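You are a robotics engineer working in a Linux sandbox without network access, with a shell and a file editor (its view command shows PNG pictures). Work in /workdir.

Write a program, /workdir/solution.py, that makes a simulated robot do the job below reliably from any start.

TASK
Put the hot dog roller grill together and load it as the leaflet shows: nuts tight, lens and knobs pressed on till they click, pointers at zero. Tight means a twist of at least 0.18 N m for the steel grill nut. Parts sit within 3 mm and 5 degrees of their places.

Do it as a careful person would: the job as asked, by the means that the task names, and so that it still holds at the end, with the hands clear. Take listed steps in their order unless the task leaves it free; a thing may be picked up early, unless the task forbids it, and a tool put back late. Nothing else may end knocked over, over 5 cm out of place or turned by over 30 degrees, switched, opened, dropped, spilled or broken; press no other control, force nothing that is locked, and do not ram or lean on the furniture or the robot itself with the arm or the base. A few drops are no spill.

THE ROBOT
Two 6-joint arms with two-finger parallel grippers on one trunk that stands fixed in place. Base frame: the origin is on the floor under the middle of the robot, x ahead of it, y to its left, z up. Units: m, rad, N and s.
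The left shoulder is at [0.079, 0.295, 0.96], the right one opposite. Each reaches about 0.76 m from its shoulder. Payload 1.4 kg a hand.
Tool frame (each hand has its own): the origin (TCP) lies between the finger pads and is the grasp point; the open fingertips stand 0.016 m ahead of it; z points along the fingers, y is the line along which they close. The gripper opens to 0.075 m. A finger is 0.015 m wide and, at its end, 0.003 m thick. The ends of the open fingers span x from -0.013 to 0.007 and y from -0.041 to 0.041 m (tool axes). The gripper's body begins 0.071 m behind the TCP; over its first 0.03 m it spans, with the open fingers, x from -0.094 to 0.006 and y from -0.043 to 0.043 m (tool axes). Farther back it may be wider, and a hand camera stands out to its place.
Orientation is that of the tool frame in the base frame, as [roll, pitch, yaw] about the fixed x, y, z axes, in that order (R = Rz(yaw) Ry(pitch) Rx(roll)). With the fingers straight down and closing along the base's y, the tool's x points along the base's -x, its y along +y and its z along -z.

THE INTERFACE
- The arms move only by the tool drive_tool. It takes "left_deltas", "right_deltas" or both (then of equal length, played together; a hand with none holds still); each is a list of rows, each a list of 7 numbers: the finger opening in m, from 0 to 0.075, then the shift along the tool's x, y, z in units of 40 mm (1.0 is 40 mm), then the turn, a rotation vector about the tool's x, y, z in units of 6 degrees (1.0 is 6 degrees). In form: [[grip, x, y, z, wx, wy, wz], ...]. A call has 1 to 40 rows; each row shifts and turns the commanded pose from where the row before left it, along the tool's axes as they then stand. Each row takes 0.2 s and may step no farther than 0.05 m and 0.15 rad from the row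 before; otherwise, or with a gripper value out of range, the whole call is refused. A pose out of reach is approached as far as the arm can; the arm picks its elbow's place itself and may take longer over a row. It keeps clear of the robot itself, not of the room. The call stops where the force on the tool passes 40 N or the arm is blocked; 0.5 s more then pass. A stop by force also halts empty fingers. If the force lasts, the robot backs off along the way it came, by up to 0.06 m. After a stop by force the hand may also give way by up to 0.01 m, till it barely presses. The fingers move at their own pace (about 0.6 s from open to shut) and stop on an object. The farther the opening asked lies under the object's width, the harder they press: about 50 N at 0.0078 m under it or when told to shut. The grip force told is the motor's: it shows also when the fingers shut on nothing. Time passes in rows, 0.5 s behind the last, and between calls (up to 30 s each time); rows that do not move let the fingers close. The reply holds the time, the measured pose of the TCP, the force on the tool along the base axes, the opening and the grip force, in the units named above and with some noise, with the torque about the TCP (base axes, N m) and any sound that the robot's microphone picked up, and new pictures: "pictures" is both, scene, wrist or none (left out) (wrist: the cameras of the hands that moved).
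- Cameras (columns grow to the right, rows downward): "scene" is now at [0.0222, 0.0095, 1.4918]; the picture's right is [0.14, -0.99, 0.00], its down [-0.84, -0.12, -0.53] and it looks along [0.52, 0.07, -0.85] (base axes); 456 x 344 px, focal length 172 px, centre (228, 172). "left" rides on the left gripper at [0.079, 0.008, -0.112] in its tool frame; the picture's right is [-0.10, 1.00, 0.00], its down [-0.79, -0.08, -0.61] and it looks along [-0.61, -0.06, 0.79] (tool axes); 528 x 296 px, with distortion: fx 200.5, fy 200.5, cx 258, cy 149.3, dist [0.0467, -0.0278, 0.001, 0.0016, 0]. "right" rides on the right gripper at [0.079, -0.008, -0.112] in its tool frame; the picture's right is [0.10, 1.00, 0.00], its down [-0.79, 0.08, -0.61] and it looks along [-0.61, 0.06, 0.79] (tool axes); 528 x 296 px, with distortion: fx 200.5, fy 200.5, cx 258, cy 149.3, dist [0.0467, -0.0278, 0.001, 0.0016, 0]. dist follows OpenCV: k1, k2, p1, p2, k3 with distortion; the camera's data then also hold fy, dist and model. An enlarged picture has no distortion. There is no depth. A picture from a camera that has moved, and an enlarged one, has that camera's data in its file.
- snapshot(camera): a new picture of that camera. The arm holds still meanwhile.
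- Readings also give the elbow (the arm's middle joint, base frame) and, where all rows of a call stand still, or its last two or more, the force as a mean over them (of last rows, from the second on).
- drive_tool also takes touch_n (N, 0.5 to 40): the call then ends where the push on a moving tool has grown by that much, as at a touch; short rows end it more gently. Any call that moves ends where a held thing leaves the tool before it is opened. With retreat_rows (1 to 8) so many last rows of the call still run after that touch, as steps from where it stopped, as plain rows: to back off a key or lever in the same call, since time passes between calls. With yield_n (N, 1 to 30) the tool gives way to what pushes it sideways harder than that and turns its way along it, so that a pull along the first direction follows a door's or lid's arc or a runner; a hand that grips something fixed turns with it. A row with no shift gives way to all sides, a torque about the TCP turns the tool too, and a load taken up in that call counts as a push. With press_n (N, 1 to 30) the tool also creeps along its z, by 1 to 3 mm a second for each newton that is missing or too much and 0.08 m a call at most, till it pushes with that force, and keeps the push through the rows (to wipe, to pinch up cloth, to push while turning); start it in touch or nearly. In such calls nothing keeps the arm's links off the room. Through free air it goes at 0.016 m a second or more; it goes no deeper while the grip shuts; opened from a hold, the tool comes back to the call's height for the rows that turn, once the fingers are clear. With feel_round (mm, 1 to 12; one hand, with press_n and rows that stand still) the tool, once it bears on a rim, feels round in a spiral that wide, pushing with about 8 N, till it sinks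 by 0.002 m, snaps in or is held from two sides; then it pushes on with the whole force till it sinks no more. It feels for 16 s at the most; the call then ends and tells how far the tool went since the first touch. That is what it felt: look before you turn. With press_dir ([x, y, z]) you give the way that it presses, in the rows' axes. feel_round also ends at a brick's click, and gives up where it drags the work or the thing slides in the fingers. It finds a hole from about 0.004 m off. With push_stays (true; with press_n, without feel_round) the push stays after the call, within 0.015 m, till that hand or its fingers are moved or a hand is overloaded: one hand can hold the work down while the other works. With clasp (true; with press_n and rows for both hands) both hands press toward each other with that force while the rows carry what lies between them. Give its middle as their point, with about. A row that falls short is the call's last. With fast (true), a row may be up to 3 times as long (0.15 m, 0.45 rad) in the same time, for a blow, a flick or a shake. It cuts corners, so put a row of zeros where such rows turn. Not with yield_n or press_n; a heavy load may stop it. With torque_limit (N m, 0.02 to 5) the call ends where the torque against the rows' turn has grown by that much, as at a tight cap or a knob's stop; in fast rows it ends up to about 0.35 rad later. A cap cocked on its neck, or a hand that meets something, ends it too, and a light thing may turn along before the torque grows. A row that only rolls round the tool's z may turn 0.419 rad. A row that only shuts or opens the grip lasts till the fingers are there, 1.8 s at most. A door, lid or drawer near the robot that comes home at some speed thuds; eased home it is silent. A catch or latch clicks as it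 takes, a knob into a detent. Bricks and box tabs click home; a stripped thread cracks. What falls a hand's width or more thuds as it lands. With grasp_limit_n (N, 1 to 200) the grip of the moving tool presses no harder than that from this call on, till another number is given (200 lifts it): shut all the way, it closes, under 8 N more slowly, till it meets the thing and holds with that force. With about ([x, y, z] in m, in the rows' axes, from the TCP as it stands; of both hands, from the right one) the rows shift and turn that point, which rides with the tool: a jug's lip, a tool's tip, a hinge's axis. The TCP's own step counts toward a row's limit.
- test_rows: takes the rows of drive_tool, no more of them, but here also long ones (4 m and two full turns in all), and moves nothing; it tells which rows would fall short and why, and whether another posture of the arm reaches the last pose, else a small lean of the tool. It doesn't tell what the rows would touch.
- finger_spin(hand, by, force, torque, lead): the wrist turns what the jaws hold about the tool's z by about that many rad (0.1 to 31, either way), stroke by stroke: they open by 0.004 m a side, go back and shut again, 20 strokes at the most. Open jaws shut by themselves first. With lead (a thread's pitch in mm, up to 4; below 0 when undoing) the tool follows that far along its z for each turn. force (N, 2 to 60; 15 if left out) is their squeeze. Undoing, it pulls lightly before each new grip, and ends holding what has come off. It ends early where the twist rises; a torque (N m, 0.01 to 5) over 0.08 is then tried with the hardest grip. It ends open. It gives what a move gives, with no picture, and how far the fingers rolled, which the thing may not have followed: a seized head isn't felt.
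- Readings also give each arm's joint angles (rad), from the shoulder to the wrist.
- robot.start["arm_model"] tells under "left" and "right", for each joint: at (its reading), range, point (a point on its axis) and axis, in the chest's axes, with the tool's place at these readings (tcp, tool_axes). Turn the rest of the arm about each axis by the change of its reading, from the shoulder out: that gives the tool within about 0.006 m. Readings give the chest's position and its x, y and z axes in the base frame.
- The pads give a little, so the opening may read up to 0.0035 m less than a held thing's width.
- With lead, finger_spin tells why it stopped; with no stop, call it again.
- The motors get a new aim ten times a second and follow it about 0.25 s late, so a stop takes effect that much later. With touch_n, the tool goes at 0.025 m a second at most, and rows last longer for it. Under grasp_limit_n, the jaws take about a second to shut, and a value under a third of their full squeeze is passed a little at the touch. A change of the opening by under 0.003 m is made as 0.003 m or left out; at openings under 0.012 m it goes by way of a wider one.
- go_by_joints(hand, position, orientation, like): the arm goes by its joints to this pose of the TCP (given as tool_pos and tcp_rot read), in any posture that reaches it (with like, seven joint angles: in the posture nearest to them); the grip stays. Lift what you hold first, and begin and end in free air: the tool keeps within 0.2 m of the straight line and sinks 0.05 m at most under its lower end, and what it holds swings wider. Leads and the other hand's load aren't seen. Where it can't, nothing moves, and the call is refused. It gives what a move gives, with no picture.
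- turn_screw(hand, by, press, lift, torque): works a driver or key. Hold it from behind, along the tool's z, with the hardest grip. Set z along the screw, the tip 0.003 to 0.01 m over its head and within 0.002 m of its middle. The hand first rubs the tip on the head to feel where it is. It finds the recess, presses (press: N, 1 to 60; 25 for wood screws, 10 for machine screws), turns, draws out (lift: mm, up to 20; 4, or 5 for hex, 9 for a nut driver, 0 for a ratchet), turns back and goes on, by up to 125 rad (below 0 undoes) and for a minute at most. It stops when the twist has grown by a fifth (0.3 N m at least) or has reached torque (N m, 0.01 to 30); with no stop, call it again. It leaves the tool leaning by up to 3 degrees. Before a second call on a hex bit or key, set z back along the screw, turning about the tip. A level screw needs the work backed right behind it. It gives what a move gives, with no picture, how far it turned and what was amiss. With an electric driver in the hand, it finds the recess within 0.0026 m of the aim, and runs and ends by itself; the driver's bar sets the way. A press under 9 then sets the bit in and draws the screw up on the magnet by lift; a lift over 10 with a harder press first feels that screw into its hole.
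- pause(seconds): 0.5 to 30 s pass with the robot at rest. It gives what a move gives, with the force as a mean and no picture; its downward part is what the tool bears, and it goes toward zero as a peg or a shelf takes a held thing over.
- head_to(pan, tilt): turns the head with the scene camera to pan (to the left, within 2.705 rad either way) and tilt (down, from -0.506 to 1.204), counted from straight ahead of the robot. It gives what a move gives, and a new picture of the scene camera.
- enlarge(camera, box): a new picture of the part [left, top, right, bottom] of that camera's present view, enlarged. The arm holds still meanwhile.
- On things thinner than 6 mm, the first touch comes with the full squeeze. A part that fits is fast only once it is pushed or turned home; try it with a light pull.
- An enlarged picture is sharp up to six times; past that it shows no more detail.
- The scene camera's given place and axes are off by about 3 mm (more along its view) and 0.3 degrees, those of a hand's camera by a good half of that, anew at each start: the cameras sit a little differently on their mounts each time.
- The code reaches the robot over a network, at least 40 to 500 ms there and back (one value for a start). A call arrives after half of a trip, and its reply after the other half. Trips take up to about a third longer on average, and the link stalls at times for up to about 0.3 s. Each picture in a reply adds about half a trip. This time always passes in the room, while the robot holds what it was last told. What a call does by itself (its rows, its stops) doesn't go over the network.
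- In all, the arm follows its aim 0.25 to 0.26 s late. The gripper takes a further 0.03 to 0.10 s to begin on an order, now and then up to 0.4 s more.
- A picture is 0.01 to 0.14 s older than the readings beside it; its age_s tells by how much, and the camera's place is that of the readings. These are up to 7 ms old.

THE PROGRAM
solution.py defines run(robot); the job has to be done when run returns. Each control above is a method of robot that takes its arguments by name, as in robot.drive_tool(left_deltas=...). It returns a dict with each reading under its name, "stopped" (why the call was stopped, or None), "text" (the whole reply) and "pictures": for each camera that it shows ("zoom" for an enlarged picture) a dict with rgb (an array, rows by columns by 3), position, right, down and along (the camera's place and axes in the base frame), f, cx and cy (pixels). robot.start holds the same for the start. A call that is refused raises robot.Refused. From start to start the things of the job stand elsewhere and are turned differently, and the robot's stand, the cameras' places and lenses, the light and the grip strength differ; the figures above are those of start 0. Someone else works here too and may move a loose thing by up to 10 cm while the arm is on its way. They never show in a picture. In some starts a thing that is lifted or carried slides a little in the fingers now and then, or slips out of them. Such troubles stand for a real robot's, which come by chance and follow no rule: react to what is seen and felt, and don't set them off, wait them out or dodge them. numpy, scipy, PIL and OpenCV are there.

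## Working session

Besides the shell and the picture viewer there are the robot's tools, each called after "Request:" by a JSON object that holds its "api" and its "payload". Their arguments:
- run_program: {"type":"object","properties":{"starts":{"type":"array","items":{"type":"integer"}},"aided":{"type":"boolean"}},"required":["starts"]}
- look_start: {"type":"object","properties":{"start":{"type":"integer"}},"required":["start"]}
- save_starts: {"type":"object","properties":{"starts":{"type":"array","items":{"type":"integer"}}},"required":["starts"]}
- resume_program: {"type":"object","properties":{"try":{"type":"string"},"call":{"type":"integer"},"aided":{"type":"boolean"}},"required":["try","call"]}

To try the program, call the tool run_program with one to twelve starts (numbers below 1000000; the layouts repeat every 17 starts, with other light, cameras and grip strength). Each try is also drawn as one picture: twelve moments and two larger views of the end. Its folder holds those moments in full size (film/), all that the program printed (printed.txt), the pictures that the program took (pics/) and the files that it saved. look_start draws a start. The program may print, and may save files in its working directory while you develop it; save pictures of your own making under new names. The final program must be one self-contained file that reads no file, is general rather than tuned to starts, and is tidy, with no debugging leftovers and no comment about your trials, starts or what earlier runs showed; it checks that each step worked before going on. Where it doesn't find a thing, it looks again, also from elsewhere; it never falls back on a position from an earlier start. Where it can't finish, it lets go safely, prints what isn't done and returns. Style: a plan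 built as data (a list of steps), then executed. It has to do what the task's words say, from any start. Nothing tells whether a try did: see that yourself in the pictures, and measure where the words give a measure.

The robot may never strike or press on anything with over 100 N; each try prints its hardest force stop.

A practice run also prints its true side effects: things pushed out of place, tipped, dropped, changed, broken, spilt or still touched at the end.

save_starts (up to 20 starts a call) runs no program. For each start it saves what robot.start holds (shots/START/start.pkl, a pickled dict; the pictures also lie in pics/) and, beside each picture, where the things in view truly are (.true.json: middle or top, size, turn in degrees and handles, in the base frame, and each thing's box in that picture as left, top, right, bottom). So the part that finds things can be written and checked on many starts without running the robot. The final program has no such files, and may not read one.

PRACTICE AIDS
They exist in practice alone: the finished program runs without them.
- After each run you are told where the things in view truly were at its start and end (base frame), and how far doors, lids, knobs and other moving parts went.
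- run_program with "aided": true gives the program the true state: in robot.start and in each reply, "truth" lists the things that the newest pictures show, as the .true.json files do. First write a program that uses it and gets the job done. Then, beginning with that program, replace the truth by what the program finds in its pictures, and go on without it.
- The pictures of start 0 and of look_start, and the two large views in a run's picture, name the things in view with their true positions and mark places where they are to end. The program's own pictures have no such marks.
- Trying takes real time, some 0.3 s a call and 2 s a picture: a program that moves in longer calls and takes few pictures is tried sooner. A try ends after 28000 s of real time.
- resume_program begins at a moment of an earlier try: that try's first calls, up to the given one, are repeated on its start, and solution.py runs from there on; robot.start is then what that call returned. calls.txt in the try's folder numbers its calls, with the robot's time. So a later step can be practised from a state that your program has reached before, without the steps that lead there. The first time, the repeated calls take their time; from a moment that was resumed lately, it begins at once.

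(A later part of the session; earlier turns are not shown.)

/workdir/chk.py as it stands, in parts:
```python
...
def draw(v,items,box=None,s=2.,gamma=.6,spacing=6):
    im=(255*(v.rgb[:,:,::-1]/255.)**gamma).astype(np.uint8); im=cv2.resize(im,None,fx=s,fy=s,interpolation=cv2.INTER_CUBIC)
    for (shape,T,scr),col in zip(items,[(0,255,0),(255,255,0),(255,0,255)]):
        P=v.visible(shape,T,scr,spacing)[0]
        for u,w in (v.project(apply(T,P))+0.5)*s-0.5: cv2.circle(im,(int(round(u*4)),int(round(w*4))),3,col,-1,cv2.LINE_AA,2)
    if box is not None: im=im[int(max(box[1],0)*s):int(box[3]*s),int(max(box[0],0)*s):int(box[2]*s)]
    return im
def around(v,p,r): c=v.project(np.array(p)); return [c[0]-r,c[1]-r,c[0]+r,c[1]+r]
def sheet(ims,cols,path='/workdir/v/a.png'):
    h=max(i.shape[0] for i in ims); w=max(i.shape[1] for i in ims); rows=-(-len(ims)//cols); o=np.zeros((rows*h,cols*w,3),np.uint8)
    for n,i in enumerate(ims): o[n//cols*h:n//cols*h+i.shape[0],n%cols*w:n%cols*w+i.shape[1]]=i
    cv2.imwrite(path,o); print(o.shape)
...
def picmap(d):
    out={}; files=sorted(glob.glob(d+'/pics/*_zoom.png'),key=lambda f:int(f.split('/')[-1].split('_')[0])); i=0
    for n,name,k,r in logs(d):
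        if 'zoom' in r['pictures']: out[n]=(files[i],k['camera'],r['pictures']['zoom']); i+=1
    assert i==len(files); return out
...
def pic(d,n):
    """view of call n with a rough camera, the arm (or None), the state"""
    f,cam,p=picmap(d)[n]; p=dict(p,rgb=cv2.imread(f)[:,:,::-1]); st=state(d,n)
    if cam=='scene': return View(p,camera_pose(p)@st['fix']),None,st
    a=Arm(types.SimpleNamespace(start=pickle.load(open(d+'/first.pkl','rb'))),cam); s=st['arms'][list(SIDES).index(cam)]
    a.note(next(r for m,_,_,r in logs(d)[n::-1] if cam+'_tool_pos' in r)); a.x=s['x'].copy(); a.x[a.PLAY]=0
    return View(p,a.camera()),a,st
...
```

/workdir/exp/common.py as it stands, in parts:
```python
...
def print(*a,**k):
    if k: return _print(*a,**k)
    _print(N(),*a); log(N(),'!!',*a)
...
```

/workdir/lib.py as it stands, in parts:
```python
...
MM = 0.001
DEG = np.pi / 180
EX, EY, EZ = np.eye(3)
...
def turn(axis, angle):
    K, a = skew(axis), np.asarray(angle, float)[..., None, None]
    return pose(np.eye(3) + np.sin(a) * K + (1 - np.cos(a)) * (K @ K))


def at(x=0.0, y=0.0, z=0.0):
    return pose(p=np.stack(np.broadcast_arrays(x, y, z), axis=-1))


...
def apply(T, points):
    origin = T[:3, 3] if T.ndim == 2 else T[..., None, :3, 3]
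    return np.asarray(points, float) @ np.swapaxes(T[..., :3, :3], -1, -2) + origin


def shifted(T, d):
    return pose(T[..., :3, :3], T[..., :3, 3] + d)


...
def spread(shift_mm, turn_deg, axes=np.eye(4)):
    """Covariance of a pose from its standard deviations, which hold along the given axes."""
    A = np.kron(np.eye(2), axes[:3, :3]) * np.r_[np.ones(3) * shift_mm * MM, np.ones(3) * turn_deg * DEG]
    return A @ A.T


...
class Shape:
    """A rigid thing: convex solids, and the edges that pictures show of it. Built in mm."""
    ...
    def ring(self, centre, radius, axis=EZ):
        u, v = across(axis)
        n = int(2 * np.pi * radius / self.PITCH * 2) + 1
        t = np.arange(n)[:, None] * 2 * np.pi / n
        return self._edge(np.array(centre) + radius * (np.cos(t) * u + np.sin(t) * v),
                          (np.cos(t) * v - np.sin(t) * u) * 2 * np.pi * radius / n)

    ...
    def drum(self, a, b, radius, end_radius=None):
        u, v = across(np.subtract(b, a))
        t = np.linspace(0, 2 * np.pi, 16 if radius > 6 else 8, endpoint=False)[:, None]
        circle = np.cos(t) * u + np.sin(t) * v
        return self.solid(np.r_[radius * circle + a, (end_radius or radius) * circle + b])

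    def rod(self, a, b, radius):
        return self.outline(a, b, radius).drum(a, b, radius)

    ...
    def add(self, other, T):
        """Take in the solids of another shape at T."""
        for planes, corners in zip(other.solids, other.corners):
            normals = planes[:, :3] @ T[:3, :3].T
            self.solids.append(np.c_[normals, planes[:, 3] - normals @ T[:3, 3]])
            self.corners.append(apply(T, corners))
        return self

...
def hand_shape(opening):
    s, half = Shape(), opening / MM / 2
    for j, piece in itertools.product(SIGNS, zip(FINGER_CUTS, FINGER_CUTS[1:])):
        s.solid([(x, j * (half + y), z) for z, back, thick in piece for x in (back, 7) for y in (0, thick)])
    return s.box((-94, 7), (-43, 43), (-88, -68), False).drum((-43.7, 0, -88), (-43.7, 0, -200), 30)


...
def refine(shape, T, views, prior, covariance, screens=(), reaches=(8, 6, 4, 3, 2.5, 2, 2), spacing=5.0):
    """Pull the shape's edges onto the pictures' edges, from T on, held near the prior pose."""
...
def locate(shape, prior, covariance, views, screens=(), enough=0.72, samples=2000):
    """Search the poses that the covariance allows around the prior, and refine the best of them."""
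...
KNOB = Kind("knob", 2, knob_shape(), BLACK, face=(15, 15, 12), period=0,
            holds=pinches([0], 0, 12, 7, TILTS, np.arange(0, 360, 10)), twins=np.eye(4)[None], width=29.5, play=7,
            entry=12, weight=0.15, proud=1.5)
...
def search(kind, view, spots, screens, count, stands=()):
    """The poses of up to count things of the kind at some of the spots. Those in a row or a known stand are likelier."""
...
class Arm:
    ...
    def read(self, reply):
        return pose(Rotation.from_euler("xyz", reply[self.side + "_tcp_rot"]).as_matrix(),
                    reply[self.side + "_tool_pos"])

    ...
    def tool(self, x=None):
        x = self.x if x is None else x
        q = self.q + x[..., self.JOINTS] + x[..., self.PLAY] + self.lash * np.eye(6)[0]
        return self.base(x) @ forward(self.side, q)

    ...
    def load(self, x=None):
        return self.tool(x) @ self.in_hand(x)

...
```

View /workdir/v/a.png

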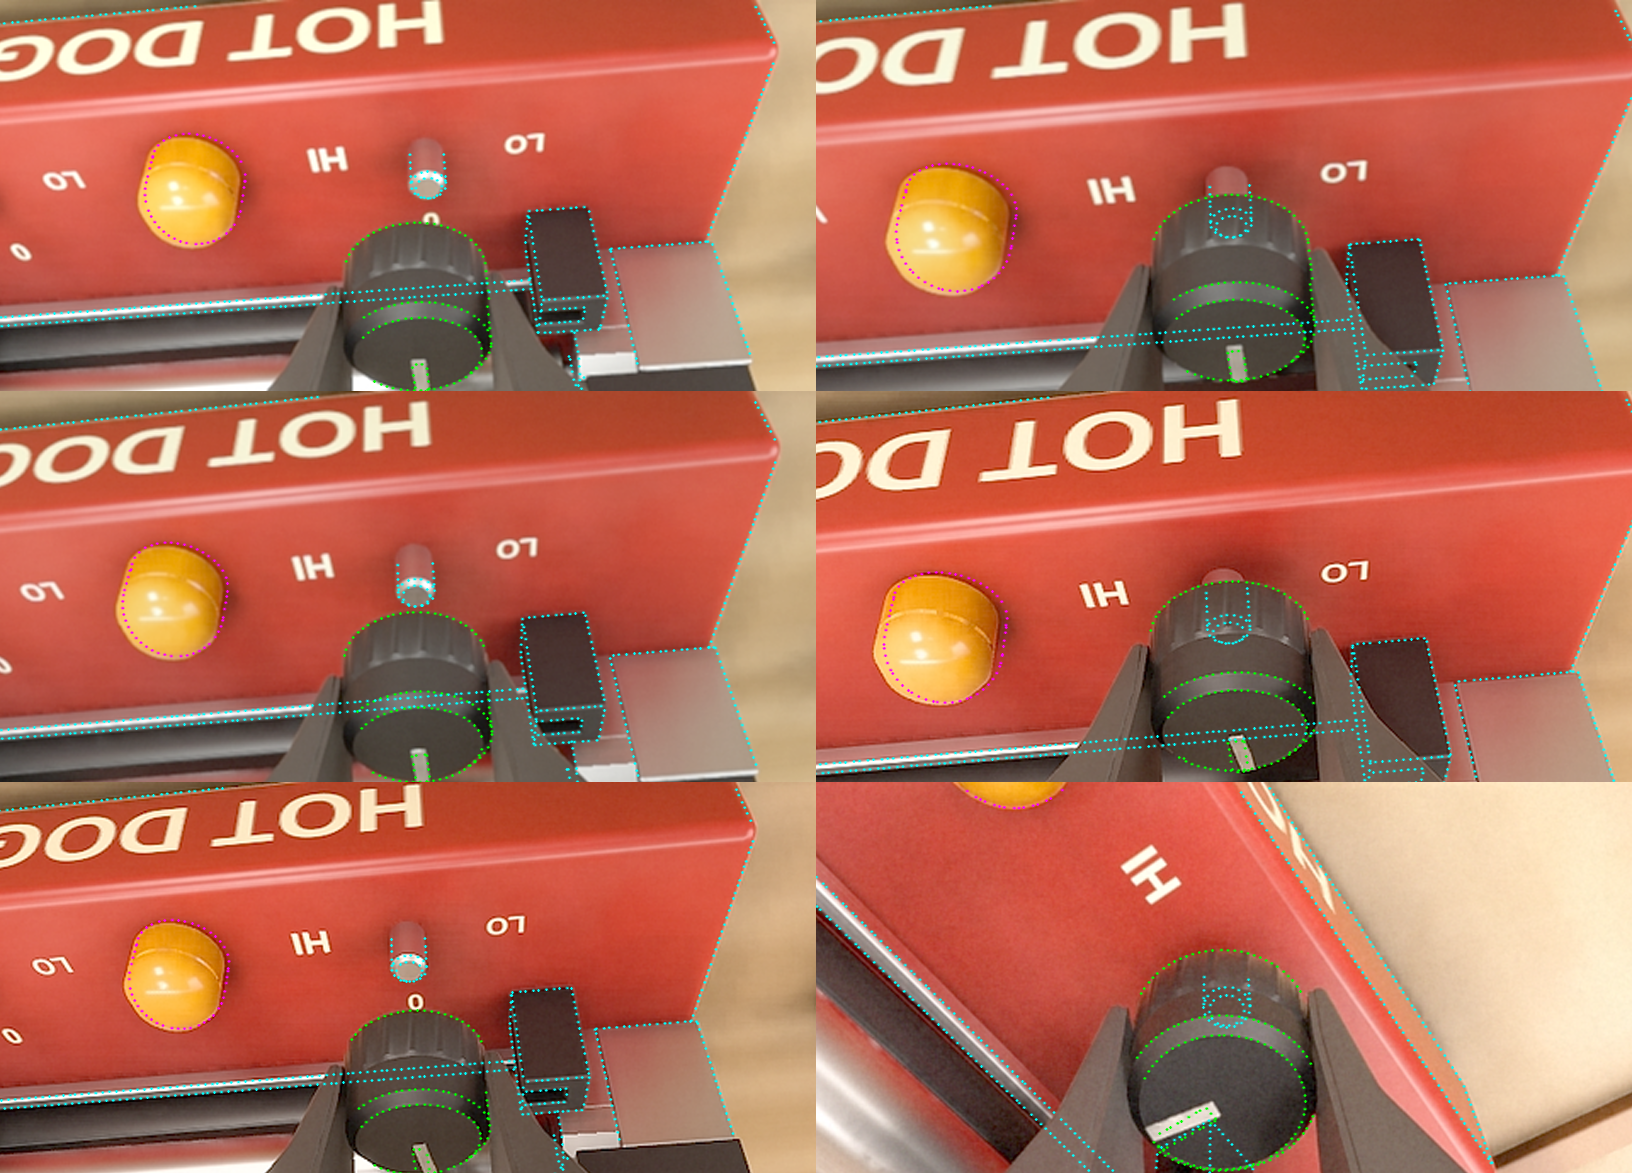

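```bash
cd /workdir && grep HEARD runs/019_*/trace.txt | cut -c1-100; awk '/^#611 /{f=1} f{print; n++} n>38{exit}' runs/019_start17/trace.txt | cut -c1-165
```

```text
runs/019_start17/trace.txt:#536 HEARD snap
runs/019_start17/trace.txt:#578 HEARD snap
runs/019_start17/trace.txt:#591 HEARD pop
runs/019_start17/trace.txt:#619 HEARD snap
runs/019_start17/trace.txt:#714 HEARD snap
runs/019_start19/trace.txt:#633 HEARD snap
runs/019_start19/trace.txt:#670 HEARD snap
runs/019_start19/trace.txt:#719 HEARD snap
runs/019_start23/trace.txt:#577 HEARD snap
runs/019_start24/trace.txt:#566 HEARD snap
runs/019_start24/trace.txt:#608 HEARD snap
runs/019_start24/trace.txt:#679 HEARD snap
runs/019_start24/trace.txt:#784 HEARD thud
#611   mv l way [1 0 -5] miss [-2.3 1.3 -1.3 0.2 -0.0 0.2] lead [0 -1 1] F [2.4 -0.6 -1.2] M [0.01 0.00 0.02] w 28.3
#612   mv l way [-2 1 -7] miss [0.4 -0.2 -0.0 0.1 -0.3 0.2] lead [-2 0 0] F [-1.3 0.4 -0.2] M [0.00 0.02 -0.03] w 28.3
#613 SEE l knob ok share 0.69 n 99 off [-0.1 0.0 0.1 -0.0 -0.1 -0.1] sd [0.41 0.07 0.35 0.16 0.34 1.35] tool [-0.0 0.0 -0.0 0.0 0.0 -0.0] 0.3s
#613 SEE l grill ok share 0.85 n 207 off [0.1 0.0 -0.1 -0.0 -0.0 -0.0] sd [0.16 0.13 0.17 0.07 0.09 0.08] tool [-0.1 -0.1 0.1 0.0 0.0 0.0] 0.1s
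#614   mv l way [1 -0 -2] miss [0.6 -0.4 -0.1 0.1 -0.1 0.2] lead [-2 0 0] F [1.7 -0.4 -0.4] M [0.02 0.03 0.01] w 28.3
#615   mv l way [1 -0 -10] miss [0.7 -0.4 -7.1 0.1 -0.1 0.2] lead [-2 0 0] F [-0.6 0.0 3.0] M [0.00 0.05 0.03] w 28.3 push [0.0 0.0 0.0]
#616   mv l way [1 -0 -7] miss [1.1 -0.4 -6.6 0.2 -0.1 0.3] lead [-2 0 0] F [-1.0 0.2 4.1] M [0.04 -0.01 0.01] w 28.3 push [-0.0 -0.0 -1.2]
#617   mv l way [1 -0 -7] miss [1.1 -0.6 -6.8 0.2 0.0 0.2] lead [-2 0 0] F [-0.1 -0.1 6.3] M [0.02 0.04 -0.01] w 28.3 push [-0.0 -0.0 -2.4]
#618   mv l way [1 -1 -7] miss [1.4 -0.7 -6.5 0.1 -0.2 0.0] lead [-2 0 0] F [-1.0 0.5 5.1] M [0.00 0.02 -0.02] w 28.3 push [-0.0 -0.0 -3.6]
#619 HEARD snap
#619   mv l way [1 -1 -7] miss [2.7 -0.7 3.1 -0.0 -0.6 0.0] lead [-2 0 0] F [0.7 -1.1 1.1] M [0.09 -0.04 -0.04] w 28.3 push [-0.0 -0.0 -4.8]
#619 << lower True [-90.4 55.7 45.9] yaw -0.0
#621  jaws l 43.5 -> 43.2 f 0 moved [-0.4 -0.5 -1.5 -0.1 -0.1 0.2] F [0.4 -0.1 1.3]
#622   mv l way [0 -0 35] miss [1.0 -0.7 8.2 -0.4 -0.5 -0.5] lead [0 0 0] F [-0.2 0.6 -0.1] M [-0.02 -0.03 -0.04] w 43.2
#623 SEE l grill ok share 0.88 n 275 off [0.5 0.8 -0.1 0.0 -0.0 0.1] sd [0.13 0.13 0.15 0.07 0.09 0.07] tool [-0.3 -0.5 0.1 -0.0 0.0 -0.1] 0.1s
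#624 OVER share 0.68 n 263 off [0.2 0.0 -0.5 0.1 -0.1 0.0]
#624 << check knob share 0.57 n 156 off [-0.4 0.0 -0.6 0.1 -1.2 0.2] sd [0.34 0.13 0.31 0.40 0.34 2.95]
#624 >> press 
#625  swing l q [28 46 70 47 89 2] miss [0.4 -0.2 2.7 -0.1 0.1 -1.0] t 1300
#626 SEE l grill ok share 0.74 n 394 off [-1.4 -0.9 -0.5 -0.1 0.2 -0.2] sd [0.12 0.14 0.17 0.07 0.08 0.06] tool [0.9 0.4 0.3 0.0 -0.2 0.2] 0.1s
#627   mv l way [-0 -0 -16] miss [-2.2 0.8 -1.9 -0.1 0.5 -0.8] lead [0 0 0] F [1.1 -1.2 0.3] M [0.00 0.01 0.04] w 0.0
#628   mv l way [-2 1 -2] miss [0.0 0.2 1.6 -0.1 0.1 -0.4] lead [-2 1 -1] F [0.2 -0.4 -0.2] M [0.04 0.03 0.02] w 0.0
#629   mv l way [0 0 -4] miss [1.6 -0.8 0.4 -0.1 -0.1 -0.2] lead [-2 1 -1] F [0.4 -0.2 4.2] M [0.03 0.02 0.01] w 0.0 push [-0.0 -0.0 -2.0]
#630   mv l way [2 -1 0] miss [1.8 -1.0 1.6 0.1 -0.3 -0.2] lead [-2 1 -1] F [-0.1 0.1 6.1] M [0.02 -0.02 0.03] w 0.0 push [-0.0 -0.0 -6.0]
#631   mv l way [2 -1 2] miss [2.0 -1.5 2.6 -0.2 -0.5 -0.2] lead [-2 1 -1] F [-1.1 -1.0 10.0] M [0.02 0.03 0.00] w 0.0 push [-0.0 -0.0 -10.0]
#632   mv l way [2 -1 3] miss [2.2 -1.4 3.7 -0.2 -0.7 -0.3] lead [-2 1 -1] F [-0.2 0.6 14.4] M [0.03 0.07 -0.01] w 0.0 push [-0.0 -0.0 -14.0]
#633   mv l way [2 -1 4] miss [2.3 -1.4 4.0 -0.1 -0.5 -0.2] lead [-2 1 -1] F [1.1 -0.6 18.1] M [0.03 0.05 -0.02] w 0.0 push [-0.0 -0.0 -17.0]
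#634   mv l way [2 -1 4] miss [2.8 -1.7 4.9 -0.2 -0.8 -0.1] lead [-2 1 -1] F [1.3 -0.5 20.7] M [0.01 0.02 0.01] w 0.0 push [-0.0 -0.0 -20.0]
#635   mv l way [3 -2 5] miss [4.3 -2.7 6.7 -0.5 -1.1 -0.2] lead [-2 1 -1] F [0.4 -1.1 21.4] M [0.04 0.05 0.01] w 0.0 push [-0.0 -0.0 -23.0]
#636   mv l way [4 -3 7] miss [5.1 -3.1 7.8 -0.6 -1.4 -0.2] lead [-2 1 -1] F [-0.1 -0.6 25.6] M [0.01 0.07 -0.03] w 0.0 push [-0.0 -0.0 -26.0]
#637   mv l way [5 -3 8] miss [7.3 -3.5 12.0 -0.9 -1.8 -0.0] lead [-2 1 -1] F [0.1 -0.3 26.2] M [0.00 0.02 0.00] w 0.0 push [-0.0 -0.0 -29.0]
#638   mv l way [7 -3 12] miss [1.2 -0.3 -1.7 0.4 0.2 -0.2] lead [-2 1 -1] F [-0.4 0.9 0.2] M [-0.01 -0.02 0.02] w 0.0
#639   mv l way [1 -0 33] miss [3.7 -1.5 11.4 -0.1 -0.9 -0.1] lead [-2 1 -1] F [-0.2 0.2 0.7] M [0.00 -0.05 -0.03] w 0.0
#639 !! left knob: the knob hasn't clicked
#639 >> recover {'keep_hold': True}
#641  jaws l 0.0 -> 0.0 f 38 moved [0.1 -0.0 -0.0 0.0 0.0 -0.0] F [-0.9 0.4 -0.1]
#642   mv l way [0 0 35] miss [1.0 -0.5 7.9 -0.3 -0.6 -0.1] lead [0 0 0] F [-0.4 0.3 -0.9] M [0.04 -0.04 -0.01] w 0.0
#643 OVER share 0.69 n 266 off [1.6 -0.2 -1.6 0.1 -0.2 0.0]
#643 >> press 
```

```bash
cd /workdir && awk '/== STEP wiener 1/{f=1} f{print; n++} n>52{exit}' runs/019_start17/trace.txt | grep -v "mv r" | cut -c1-165; grep "jaws" runs/019_start24/trace.txt | tail -22 | cut -c1-60
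```

```text
#744 == STEP wiener 1 t 1497 cpu 88
#744 >> pick wiener right cost 5.9 hold [-18 0 12] tilt 35 lean 0 [-101.9 -188.9 15.8] yaw -0.0
#745  swing r q [22 20 125 -2 101 19] miss [-1.7 -3.0 -3.2 -0.5 0.0 -1.0] t 1504
#746 SEE r wiener ok share 0.85 n 111 off [0.2 -1.0 -2.0 -0.1 0.1 -0.0] sd [1.42 0.07 0.43 0.37 0.29 0.08] tool [1.0 0.5 1.7 0.1 -0.2 0.0] 0.0s
#749  jaws r 0.0 -> 18.7 f 6 moved [-0.0 -1.1 -0.4 -0.1 -0.2 -0.4] F [-1.2 -0.4 -0.7]
#751 SEE r wiener ok share 0.72 n 88 off [0.8 0.4 -0.2 0.0 -0.2 0.1] sd [0.38 0.10 0.22 1.50 0.16 0.10] tool [0.0 0.0 -0.0 0.0 -0.0 0.0] 0.3s
#752  swing r q [25 62 42 36 68 -63] miss [3.3 2.6 4.0 0.3 -0.7 0.1] t 1519
#753 SEE r wiener ok share 0.73 n 58 off [-0.0 -0.5 0.0 -0.2 0.0 -0.1] sd [0.16 0.63 0.39 0.30 1.50 0.14] tool [0.0 -0.0 0.0 -0.0 -0.0 0.0] 0.2s
#753 SEE r grill ok share 0.54 n 24 off [1.0 0.2 0.5 0.0 -0.2 -0.0] sd [0.87 1.05 0.59 0.15 0.19 0.21] tool [-0.6 -0.0 -0.7 -0.0 0.2 0.0] 0.2s
#756 SEE r wiener ok share 0.61 n 58 off [0.0 0.5 -0.2 -0.1 -0.0 -0.0] sd [0.16 0.66 0.38 0.27 1.50 0.13] tool [-0.0 0.0 -0.0 -0.0 0.0 0.0] 0.2s
#756 SEE r grill FAIL share 0.04 n 4 off [-0.0 -0.0 -0.0 -0.0 0.0 -0.0] sd [1.05 1.11 0.85 0.16 0.22 0.21] tool [0.0 0.0 0.0 0.0 0.0 0.0] 0.2s
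#757 OVER share 0.74 n 266 off [0.5 0.1 -0.1 0.0 -0.0 0.0]
#758 OVER share 0.74 n 265 off [0.5 0.1 -0.2 0.0 0.0 -0.0]
#758 SEE r wiener ok share 0.94 n 18 off [-0.9 -3.5 -1.3 -0.2 0.2 0.1] sd [0.64 0.43 0.76 0.49 1.56 0.45] tool [-0.6 -0.0 -1.0 -0.0 0.2 -0.0] 0.0s
#765 << lower True [70.2 -0.5 95.1] yaw 90.0
#767  jaws r 26.4 -> 26.6 f 0 moved [0.7 0.8 1.9 0.1 -0.3 0.3] F [-1.1 -0.3 0.8]
#769 SEE r grill FAIL share 0.48 n 5 off [-0.2 0.0 -0.1 -0.0 0.0 0.0] sd [0.81 1.11 1.03 0.18 0.21 0.19] tool [0.0 0.0 0.0 0.0 0.0 0.0] 0.3s
#770 OVER share 0.74 n 266 off [0.5 0.1 -0.2 0.0 -0.0 0.0]
#771 OVER share 0.75 n 264 off [0.5 0.1 -0.2 0.0 -0.0 0.0]
#771 << check wiener share 0.85 n 117 off [-0.3 1.2 0.3 -0.1 0.0 0.2] sd [0.13 0.39 0.32 0.25 1.50 0.12]
#771 == STEP wiener 2 t 1538 cpu 91
#771 >> pick wiener right cost 4.4 hold [-18 0 12] tilt 35 lean 0 [-101.7 -239.2 15.8] yaw -0.1
#772  swing r q [13 18 129 -5 96 12] miss [-1.3 -3.0 -4.2 -0.3 0.0 -1.1] t 1546
#773 SEE r wiener ok share 0.83 n 112 off [0.9 -0.6 -2.3 -0.1 0.1 -0.0] sd [1.44 0.07 0.44 0.37 0.29 0.08] tool [1.0 0.3 1.9 0.1 -0.3 0.0] 0.0s
#776  jaws r 0.0 -> 25.0 f 6 moved [-0.2 -0.6 -0.8 -0.1 -0.1 -0.2] F [-0.5 0.1 2.1]
#776 !! wiener 2: the fingers missed the wiener
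#776 >> recover {'keep_hold': True}
#778  jaws r 33.0 -> 32.9 f 0 moved [0.2 -0.1 0.1 -0.0 0.0 -0.0] F [-1.0 -1.0 0.8]
#780 OVER share 0.74 n 276 off [0.5 0.0 -0.1 0.0 0.0 -0.0]
#780 >> find_again wiener [-99.5 -239.5 15.5] yaw -0.1
#781  swing r q [-56 -16 114 80 90 0] miss [-4.2 3.6 0.2 0.3 -0.3 -0.9] t 1562
#782 << sight wiener [-101.7 -237.2 15.8] yaw -0.1
#782 >> pick wiener right cost 4.4 hold [-18 0 12] tilt 35 lean 0 [-101.7 -237.2 15.8] yaw -0.1
#783  swing r q [14 18 129 -5 97 13] miss [-1.4 -0.7 -3.6 -0.2 -0.0 -0.7] t 1568
#784 SEE r wiener ok share 0.82 n 112 off [1.0 -1.0 -1.7 -0.1 0.1 -0.1] sd [1.54 0.07 0.46 0.37 0.30 0.09] tool [0.9 0.3 1.5 0.1 -0.2 0.0] 0.0s
#578  jaws l 0.0 -> 28.4 f 58 moved [-0.3 0.0 -0.1 0.0 0.1 0
#596  jaws l 43.5 -> 43.3 f 0 moved [-0.0 0.2 0.4 0.2 0.1 -0
#620  jaws r 0.0 -> 28.7 f 57 moved [0.1 0.1 0.0 0.0 -0.0 0.
#666  jaws r 43.5 -> 43.7 f 0 moved [-2.4 -1.5 -3.3 0.0 0.4 
#689  jaws r 0.0 -> 5.3 f 57 moved [0.0 0.1 -0.2 0.0 -0.1 -0
#707  jaws r 30.0 -> 29.9 f 0 moved [-2.2 -0.6 -0.4 -0.1 0.4
#717  jaws r 0.0 -> 18.0 f 21 moved [0.4 -0.3 0.2 -0.0 -0.1 
#734  jaws r 32.0 -> 31.6 f 0 moved [-0.1 0.0 -0.2 -0.1 -0.1
#745  jaws r 0.0 -> 19.0 f 3 moved [0.1 0.2 0.2 0.1 -0.1 -0.
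#761  jaws r 32.0 -> 32.1 f 0 moved [2.3 0.7 2.4 0.1 -0.6 0.
#770  jaws r 0.0 -> 24.8 f 7 moved [-0.4 0.3 -1.5 0.2 0.0 -0
#772  jaws r 32.8 -> 32.8 f 0 moved [0.1 -0.3 0.2 -0.1 -0.0 
#781  jaws r 0.0 -> 18.4 f 9 moved [-0.8 -0.1 -1.2 -0.2 0.3 
#794  jaws r 0.0 -> 24.8 f 7 moved [0.1 -1.1 -0.1 -0.6 -0.0 
#796  jaws r 32.8 -> 32.8 f 0 moved [0.0 0.0 -0.0 0.0 0.0 0.
#805  jaws r 0.0 -> 24.8 f 6 moved [-1.0 -0.3 -1.6 -0.2 0.4 
#807  jaws r 32.8 -> 32.8 f 0 moved [-0.0 -0.0 -0.0 -0.0 0.0
#817  jaws r 0.0 -> 24.8 f 5 moved [-0.9 0.9 -1.8 0.2 0.3 0.
#819  jaws r 32.8 -> 33.0 f 0 moved [0.1 -0.3 0.2 -0.1 -0.0 
#828  jaws r 0.0 -> 18.5 f 7 moved [-0.3 0.1 -1.3 -0.1 0.2 0
#841  jaws r 27.8 -> 27.5 f 0 moved [0.7 0.5 1.3 0.0 0.0 0.0
#846  jaws r 27.8 -> 27.5 f 0 moved [0.0 -0.0 0.0 0.0 -0.0 -
```

```bash
cd /workdir && python3 - <<'EOF'
import json,glob,re,numpy as np
seen={}
for f in glob.glob('shots/*/pics/*.true.json'):
    for t in json.load(open(f))['things']: seen.setdefault(t['name'],set()).add((tuple(t['size']),tuple(t['foot_top_z'])))
for k,v in seen.items(): print(k,sorted(v)[:3])
R={}
for f in sorted(glob.glob('runs/01[5-9]*/trace.txt')):
    L=open(f).read().split('\n')
    for i,l in enumerate(L):
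        if '>> pick' in l:
            for m in L[i:i+6]:
                g=re.search(r'SEE (.) (\w+) ok.*? off \[(.*?)\]',m)
                if g: R.setdefault(g[2],[]).append([float(x) for x in g[3].split()]); break
for k,v in R.items(): v=np.array(v); print(k,len(v),'z off median',np.median(v[:,2]).round(1),np.sort(v[:,2])[::max(1,len(v)//10)])
EOF
```

```text
roller grill [((0.264, 0.215, 0.111), (0.74, 0.851))]
black drip pan [((0.172, 0.13, 0.016), (0.74, 0.756))]
grill roller [((0.206, 0.022, 0.022), (0.747, 0.773))]
axle cover [((0.04, 0.152, 0.012), (0.74, 0.752))]
splash guard [((0.18, 0.006, 0.076), (0.744, 0.82))]
smoked wiener [((0.15, 0.02, 0.02), (0.744, 0.767))]
steel grill nut [((0.03, 0.03, 0.018), (0.74, 0.758))]
grill knob [((0.03, 0.03, 0.022), (0.74, 0.762))]
pan 7 z off median -1.1 [-4.  -1.6 -1.3 -1.1 -0.6  1.2  1.9]
roller 36 z off median -0.2 [-1.  -0.9 -0.6 -0.5 -0.3 -0.2 -0.2 -0.1  0.1  0.5  0.9  1.2]
cover 10 z off median -1.0 [-1.7 -1.6 -1.6 -1.5 -1.3 -0.7  0.5  0.7  1.3  4.1]
nut 10 z off median 0.4 [-0.7 -0.4 -0.1  0.1  0.3  0.4  0.6  0.7  3.3  3.8]
lens 4 z off median -1.8 [-2.  -1.9 -1.8 -0.7]
knob 12 z off median 2.0 [0.6 1.  1.2 1.4 1.7 2.  2.  2.1 2.1 2.3 2.6 2.7]
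guard 5 z off median -0.7 [-2.4 -0.7 -0.7  2.   2.7]
wiener 15 z off median -1.0 [-2.3 -2.2 -2.  -1.8 -1.8 -1.7 -1.1 -1.  -1.  -0.6 -0.6 -0.5 -0.4  0.
  0.2]
```

```bash
cd /workdir && cat > sf.py <<'EOF'
from chk import *
import re
def views(word,runs='runs/019*',most=8,held=None):
    """(view, rough pose, screens) for looks at a part: first look of each pick (held False) or in-hand looks"""
    out=[]
    for d in sorted(glob.glob(runs)):
        L=open(d+'/trace.txt').read().split('\n')
        for i,l in enumerate(L):
            g=re.search(r'>> pick .*'+word+r' .*\[(\S+) (\S+) (\S+)\] yaw (\S+)',l)
            if not g: continue
            m=next((m for m in L[i:i+6] if f' {word} ok' in m),None)
            if not m: continue
            n=int(m.split()[0][1:]); v,a,st=pic(d,n); x,y,z,w=map(float,g.groups())
            T=st['grill']@at(x*MM,y*MM,z*MM)@turn(EZ,w*DEG); v.screens=[(hand_shape(a.width),a.tool(),.003)]; out.append([v,T,(d[-2:],n),st])
    return out[::max(1,len(out)//most)]
def score(shape,D,cov):
    fs=[refine(shape,T,[v],T,cov,reaches=(4,3,2.5,2,2)) for v,T,*_ in D]; return np.mean([f.share for f in fs]),fs
def descend(make,p,steps,D,cov,rounds=3):
    best=score(make(**p),D,cov)[0]
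    for r in range(rounds):
        for k,h in steps.items():
            for s in (1,-1):
                while True:
                    q=dict(p); q[k]=round(p[k]+s*h/(1+r),3); b,fs=score(make(**q),D,cov)
                    if b<=best+1e-4: break
                    best,p=b,q
                    for d,f in zip(D,fs): d[1]=shifted(d[1],f.T[:3,3]-d[1][:3,3])
        print(round(best,3),p,flush=True)
    return p
EOF
python3 - <<'EOF'
from sf import *
def knob(r0=14.85,z0=.7,r1=14.4,z1=20,r2=12.4,z2=22,zr=10.5):
    s = Shape().rod((0, 0, z0), (0, 0, zr), r0).rod((0, 0, zr), (0, 0, z1), r1).drum((0, 0, z1), (0, 0, z2), r1, r2)
    for z, radius in ((z0, r0), (z1, r1), (z2, r2)): s.ring((0, 0, z), radius)
    return s
D=views('knob',most=12); print(len(D))
for d in D:
    f=locate(KNOB.shape,d[1],spread(4,.1),[d[0]]); d[1]=f.T; d.append(f.T.copy())
cov=spread(3,.3)
print(score(KNOB.shape,D,cov)[0])
for d in D: d[1]=locate(knob(),d[1],spread(4,.1),[d[0]]).T
p=descend(knob,dict(r0=14.85,z0=.7,r1=14.4,z1=20,r2=12.4),dict(r0=.12,z0=.3,r1=.12,z1=.3,r2=.2),D,cov)
fs=score(knob(**p),D,cov)[1]; print('z shift',[round((f.T[2,3]-d[-1][2,3])*1e3,1) for f,d in zip(fs,D)])
sheet([draw(d[0],[(knob(**p),f.T,[])],around(d[0],apply(f.T,(0,0,.011)),110),2.2,.45) for d,f in list(zip(D,fs))[::2]][:6],3)
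EOF
```

```text
12
0.6755989287917777
0.698 {'r0': 14.85, 'z0': 1.0, 'r1': 14.4, 'z1': 20, 'r2': 12.4}
0.709 {'r0': 14.85, 'z0': 1.0, 'r1': 14.4, 'z1': 19.85, 'r2': 12.4}
0.713 {'r0': 14.81, 'z0': 0.8, 'r1': 14.4, 'z1': 19.85, 'r2': 12.4}
z shift [np.float64(-2.1), np.float64(-2.8), np.float64(-2.4), np.float64(-2.8), np.float64(-2.1), np.float64(-2.0), np.float64(-2.0), np.float64(-2.1), np.float64(-1.9), np.float64(-2.0), np.float64(-2.8), np.float64(-2.8)]
(968, 1452, 3)
```

View /workdir/v/a.png

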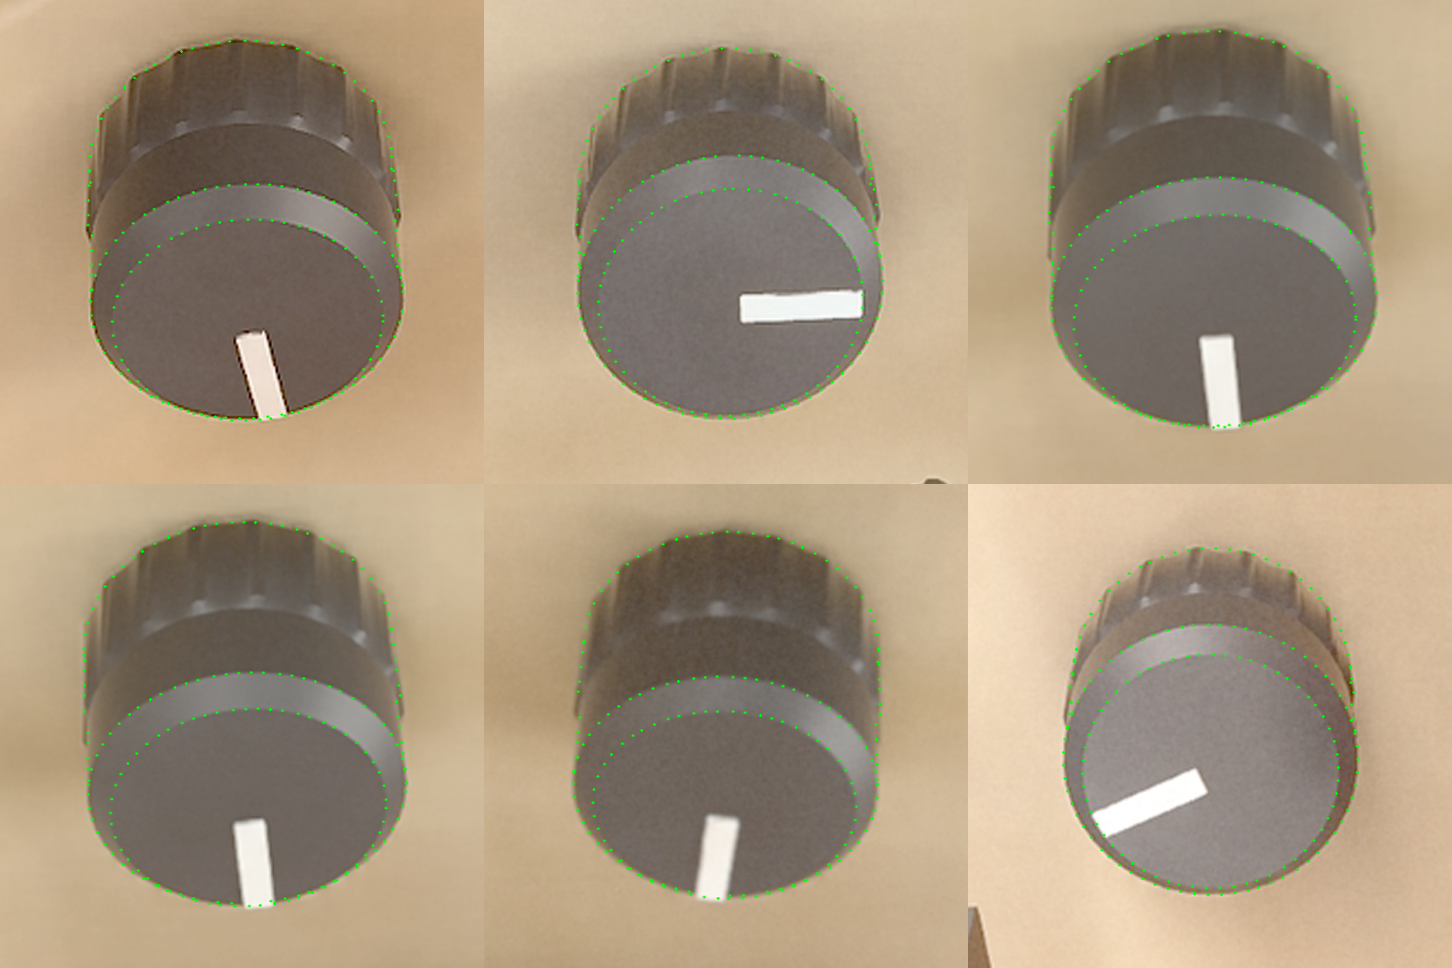

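```bash
cd /workdir && awk '/^#771 /{f=1} f{print; n++} n>8{exit}' runs/019_start17/trace.txt | cut -c1-150; awk '/^#778 /{f=1} f{print; n++} n>14{exit}' runs/019_start24/trace.txt | cut -c1-150;  python3 - <<'EOF'
from chk import *
ims=[]
for d,n in (('runs/019_start17',773),('runs/019_start17',751),('runs/019_start24',766),('runs/019_start17',782)):
    n=min(picmap(d),key=lambda m:abs(m-n)); v,a,st=pic(d,n); ims.append(draw(v,[],None,1.6 if a else 1.38,1.6))
sheet(ims,2)
EOF
```

```text
#771 OVER share 0.75 n 264 off [0.5 0.1 -0.2 0.0 -0.0 0.0]
#771 << check wiener share 0.85 n 117 off [-0.3 1.2 0.3 -0.1 0.0 0.2] sd [0.13 0.39 0.32 0.25 1.50 0.12]
#771 == STEP wiener 2 t 1538 cpu 91
#771 >> pick wiener right cost 4.4 hold [-18 0 12] tilt 35 lean 0 [-101.7 -239.2 15.8] yaw -0.1
#772  swing r q [13 18 129 -5 96 12] miss [-1.3 -3.0 -4.2 -0.3 0.0 -1.1] t 1546
#773 SEE r wiener ok share 0.83 n 112 off [0.9 -0.6 -2.3 -0.1 0.1 -0.0] sd [1.44 0.07 0.44 0.37 0.29 0.08] tool [1.0 0.3 1.9 0.1 -0.3 0.0] 0.0s
#774   mv r way [-1 -4 -32] miss [-0.5 -0.8 -1.4 -0.1 0.2 -0.8] lead [0 0 0] F [-0.3 0.2 0.2] M [-0.03 0.01 0.00] w 31.7
#775   mv r way [-1 -1 -21] miss [-0.5 -0.9 -0.2 -0.2 -0.1 -0.7] lead [-0 -1 -1] F [0.5 0.4 0.2] M [-0.03 0.01 0.00] w 31.7
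#776  jaws r 0.0 -> 25.0 f 6 moved [-0.2 -0.6 -0.8 -0.1 -0.1 -0.2] F [-0.5 0.1 2.1]
#778 SEE r wiener ok share 0.90 n 115 off [1.4 -1.2 -1.0 -0.0 0.1 -0.1] sd [0.48 0.08 0.41 0.38 0.25 0.09] tool [0.4 0.2 0.8 0.0 -0.1 0.0] 0.0s
#779   mv r way [1 1 -29] miss [-0.4 -0.0 -1.5 -0.1 0.2 0.1] lead [0 0 0] F [-1.0 -0.5 0.0] M [-0.01 0.00 0.01] w 32.8
#780   mv r way [-0 -0 -22] miss [-0.4 -0.1 -0.9 -0.2 0.2 -0.0] lead [-0 -0 -1] F [0.5 0.7 0.9] M [0.02 0.03 -0.01] w 32.8
#781  jaws r 0.0 -> 18.4 f 9 moved [-0.8 -0.1 -1.2 -0.2 0.3 -0.1] F [-0.2 0.1 -0.3]
#782   mv r way [-0 0 35] miss [2.1 -0.4 3.1 -0.0 -0.5 -0.1] lead [0 0 0] F [-0.6 -0.8 -1.7] M [-0.01 0.02 0.03] w 18.4
#783 SEE r wiener ok share 0.81 n 85 off [0.1 0.0 0.2 0.0 -0.9 -0.6] sd [0.36 0.12 0.35 1.50 0.25 0.13] tool [-0.0 0.0 0.0 0.0 -0.0 -0.0] 0.3s
#784 STOPPED stopped in row 10 (right hand): the held thing left the tool; the commanded pose is now the measured one
#784 HEARD thud
#784 !! wiener 3: stopped in row 10 (right hand): the held thing left the tool; the commanded pose is now the measured one
#784 >> recover {'keep_hold': False}
#786 OVER share 0.72 n 241 off [0.9 -0.0 -0.5 0.0 -0.0 0.0]
#786 >> find_again wiener [-73.9 -232.7 151.6] yaw 23.4
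#787  swing r q [-57 -17 114 80 90 -0] miss [-1.5 1.6 -0.7 0.3 0.2 -0.3] t 1533
#788 << sight wiener [-96.2 -262.3 9.6] yaw 5.1
#788 >> pick wiener right cost 3.9 hold [-16 0 12] tilt 25 lean 0 [-124.2 -335.2 15.7] yaw -0.0
(950, 1690, 3)
```

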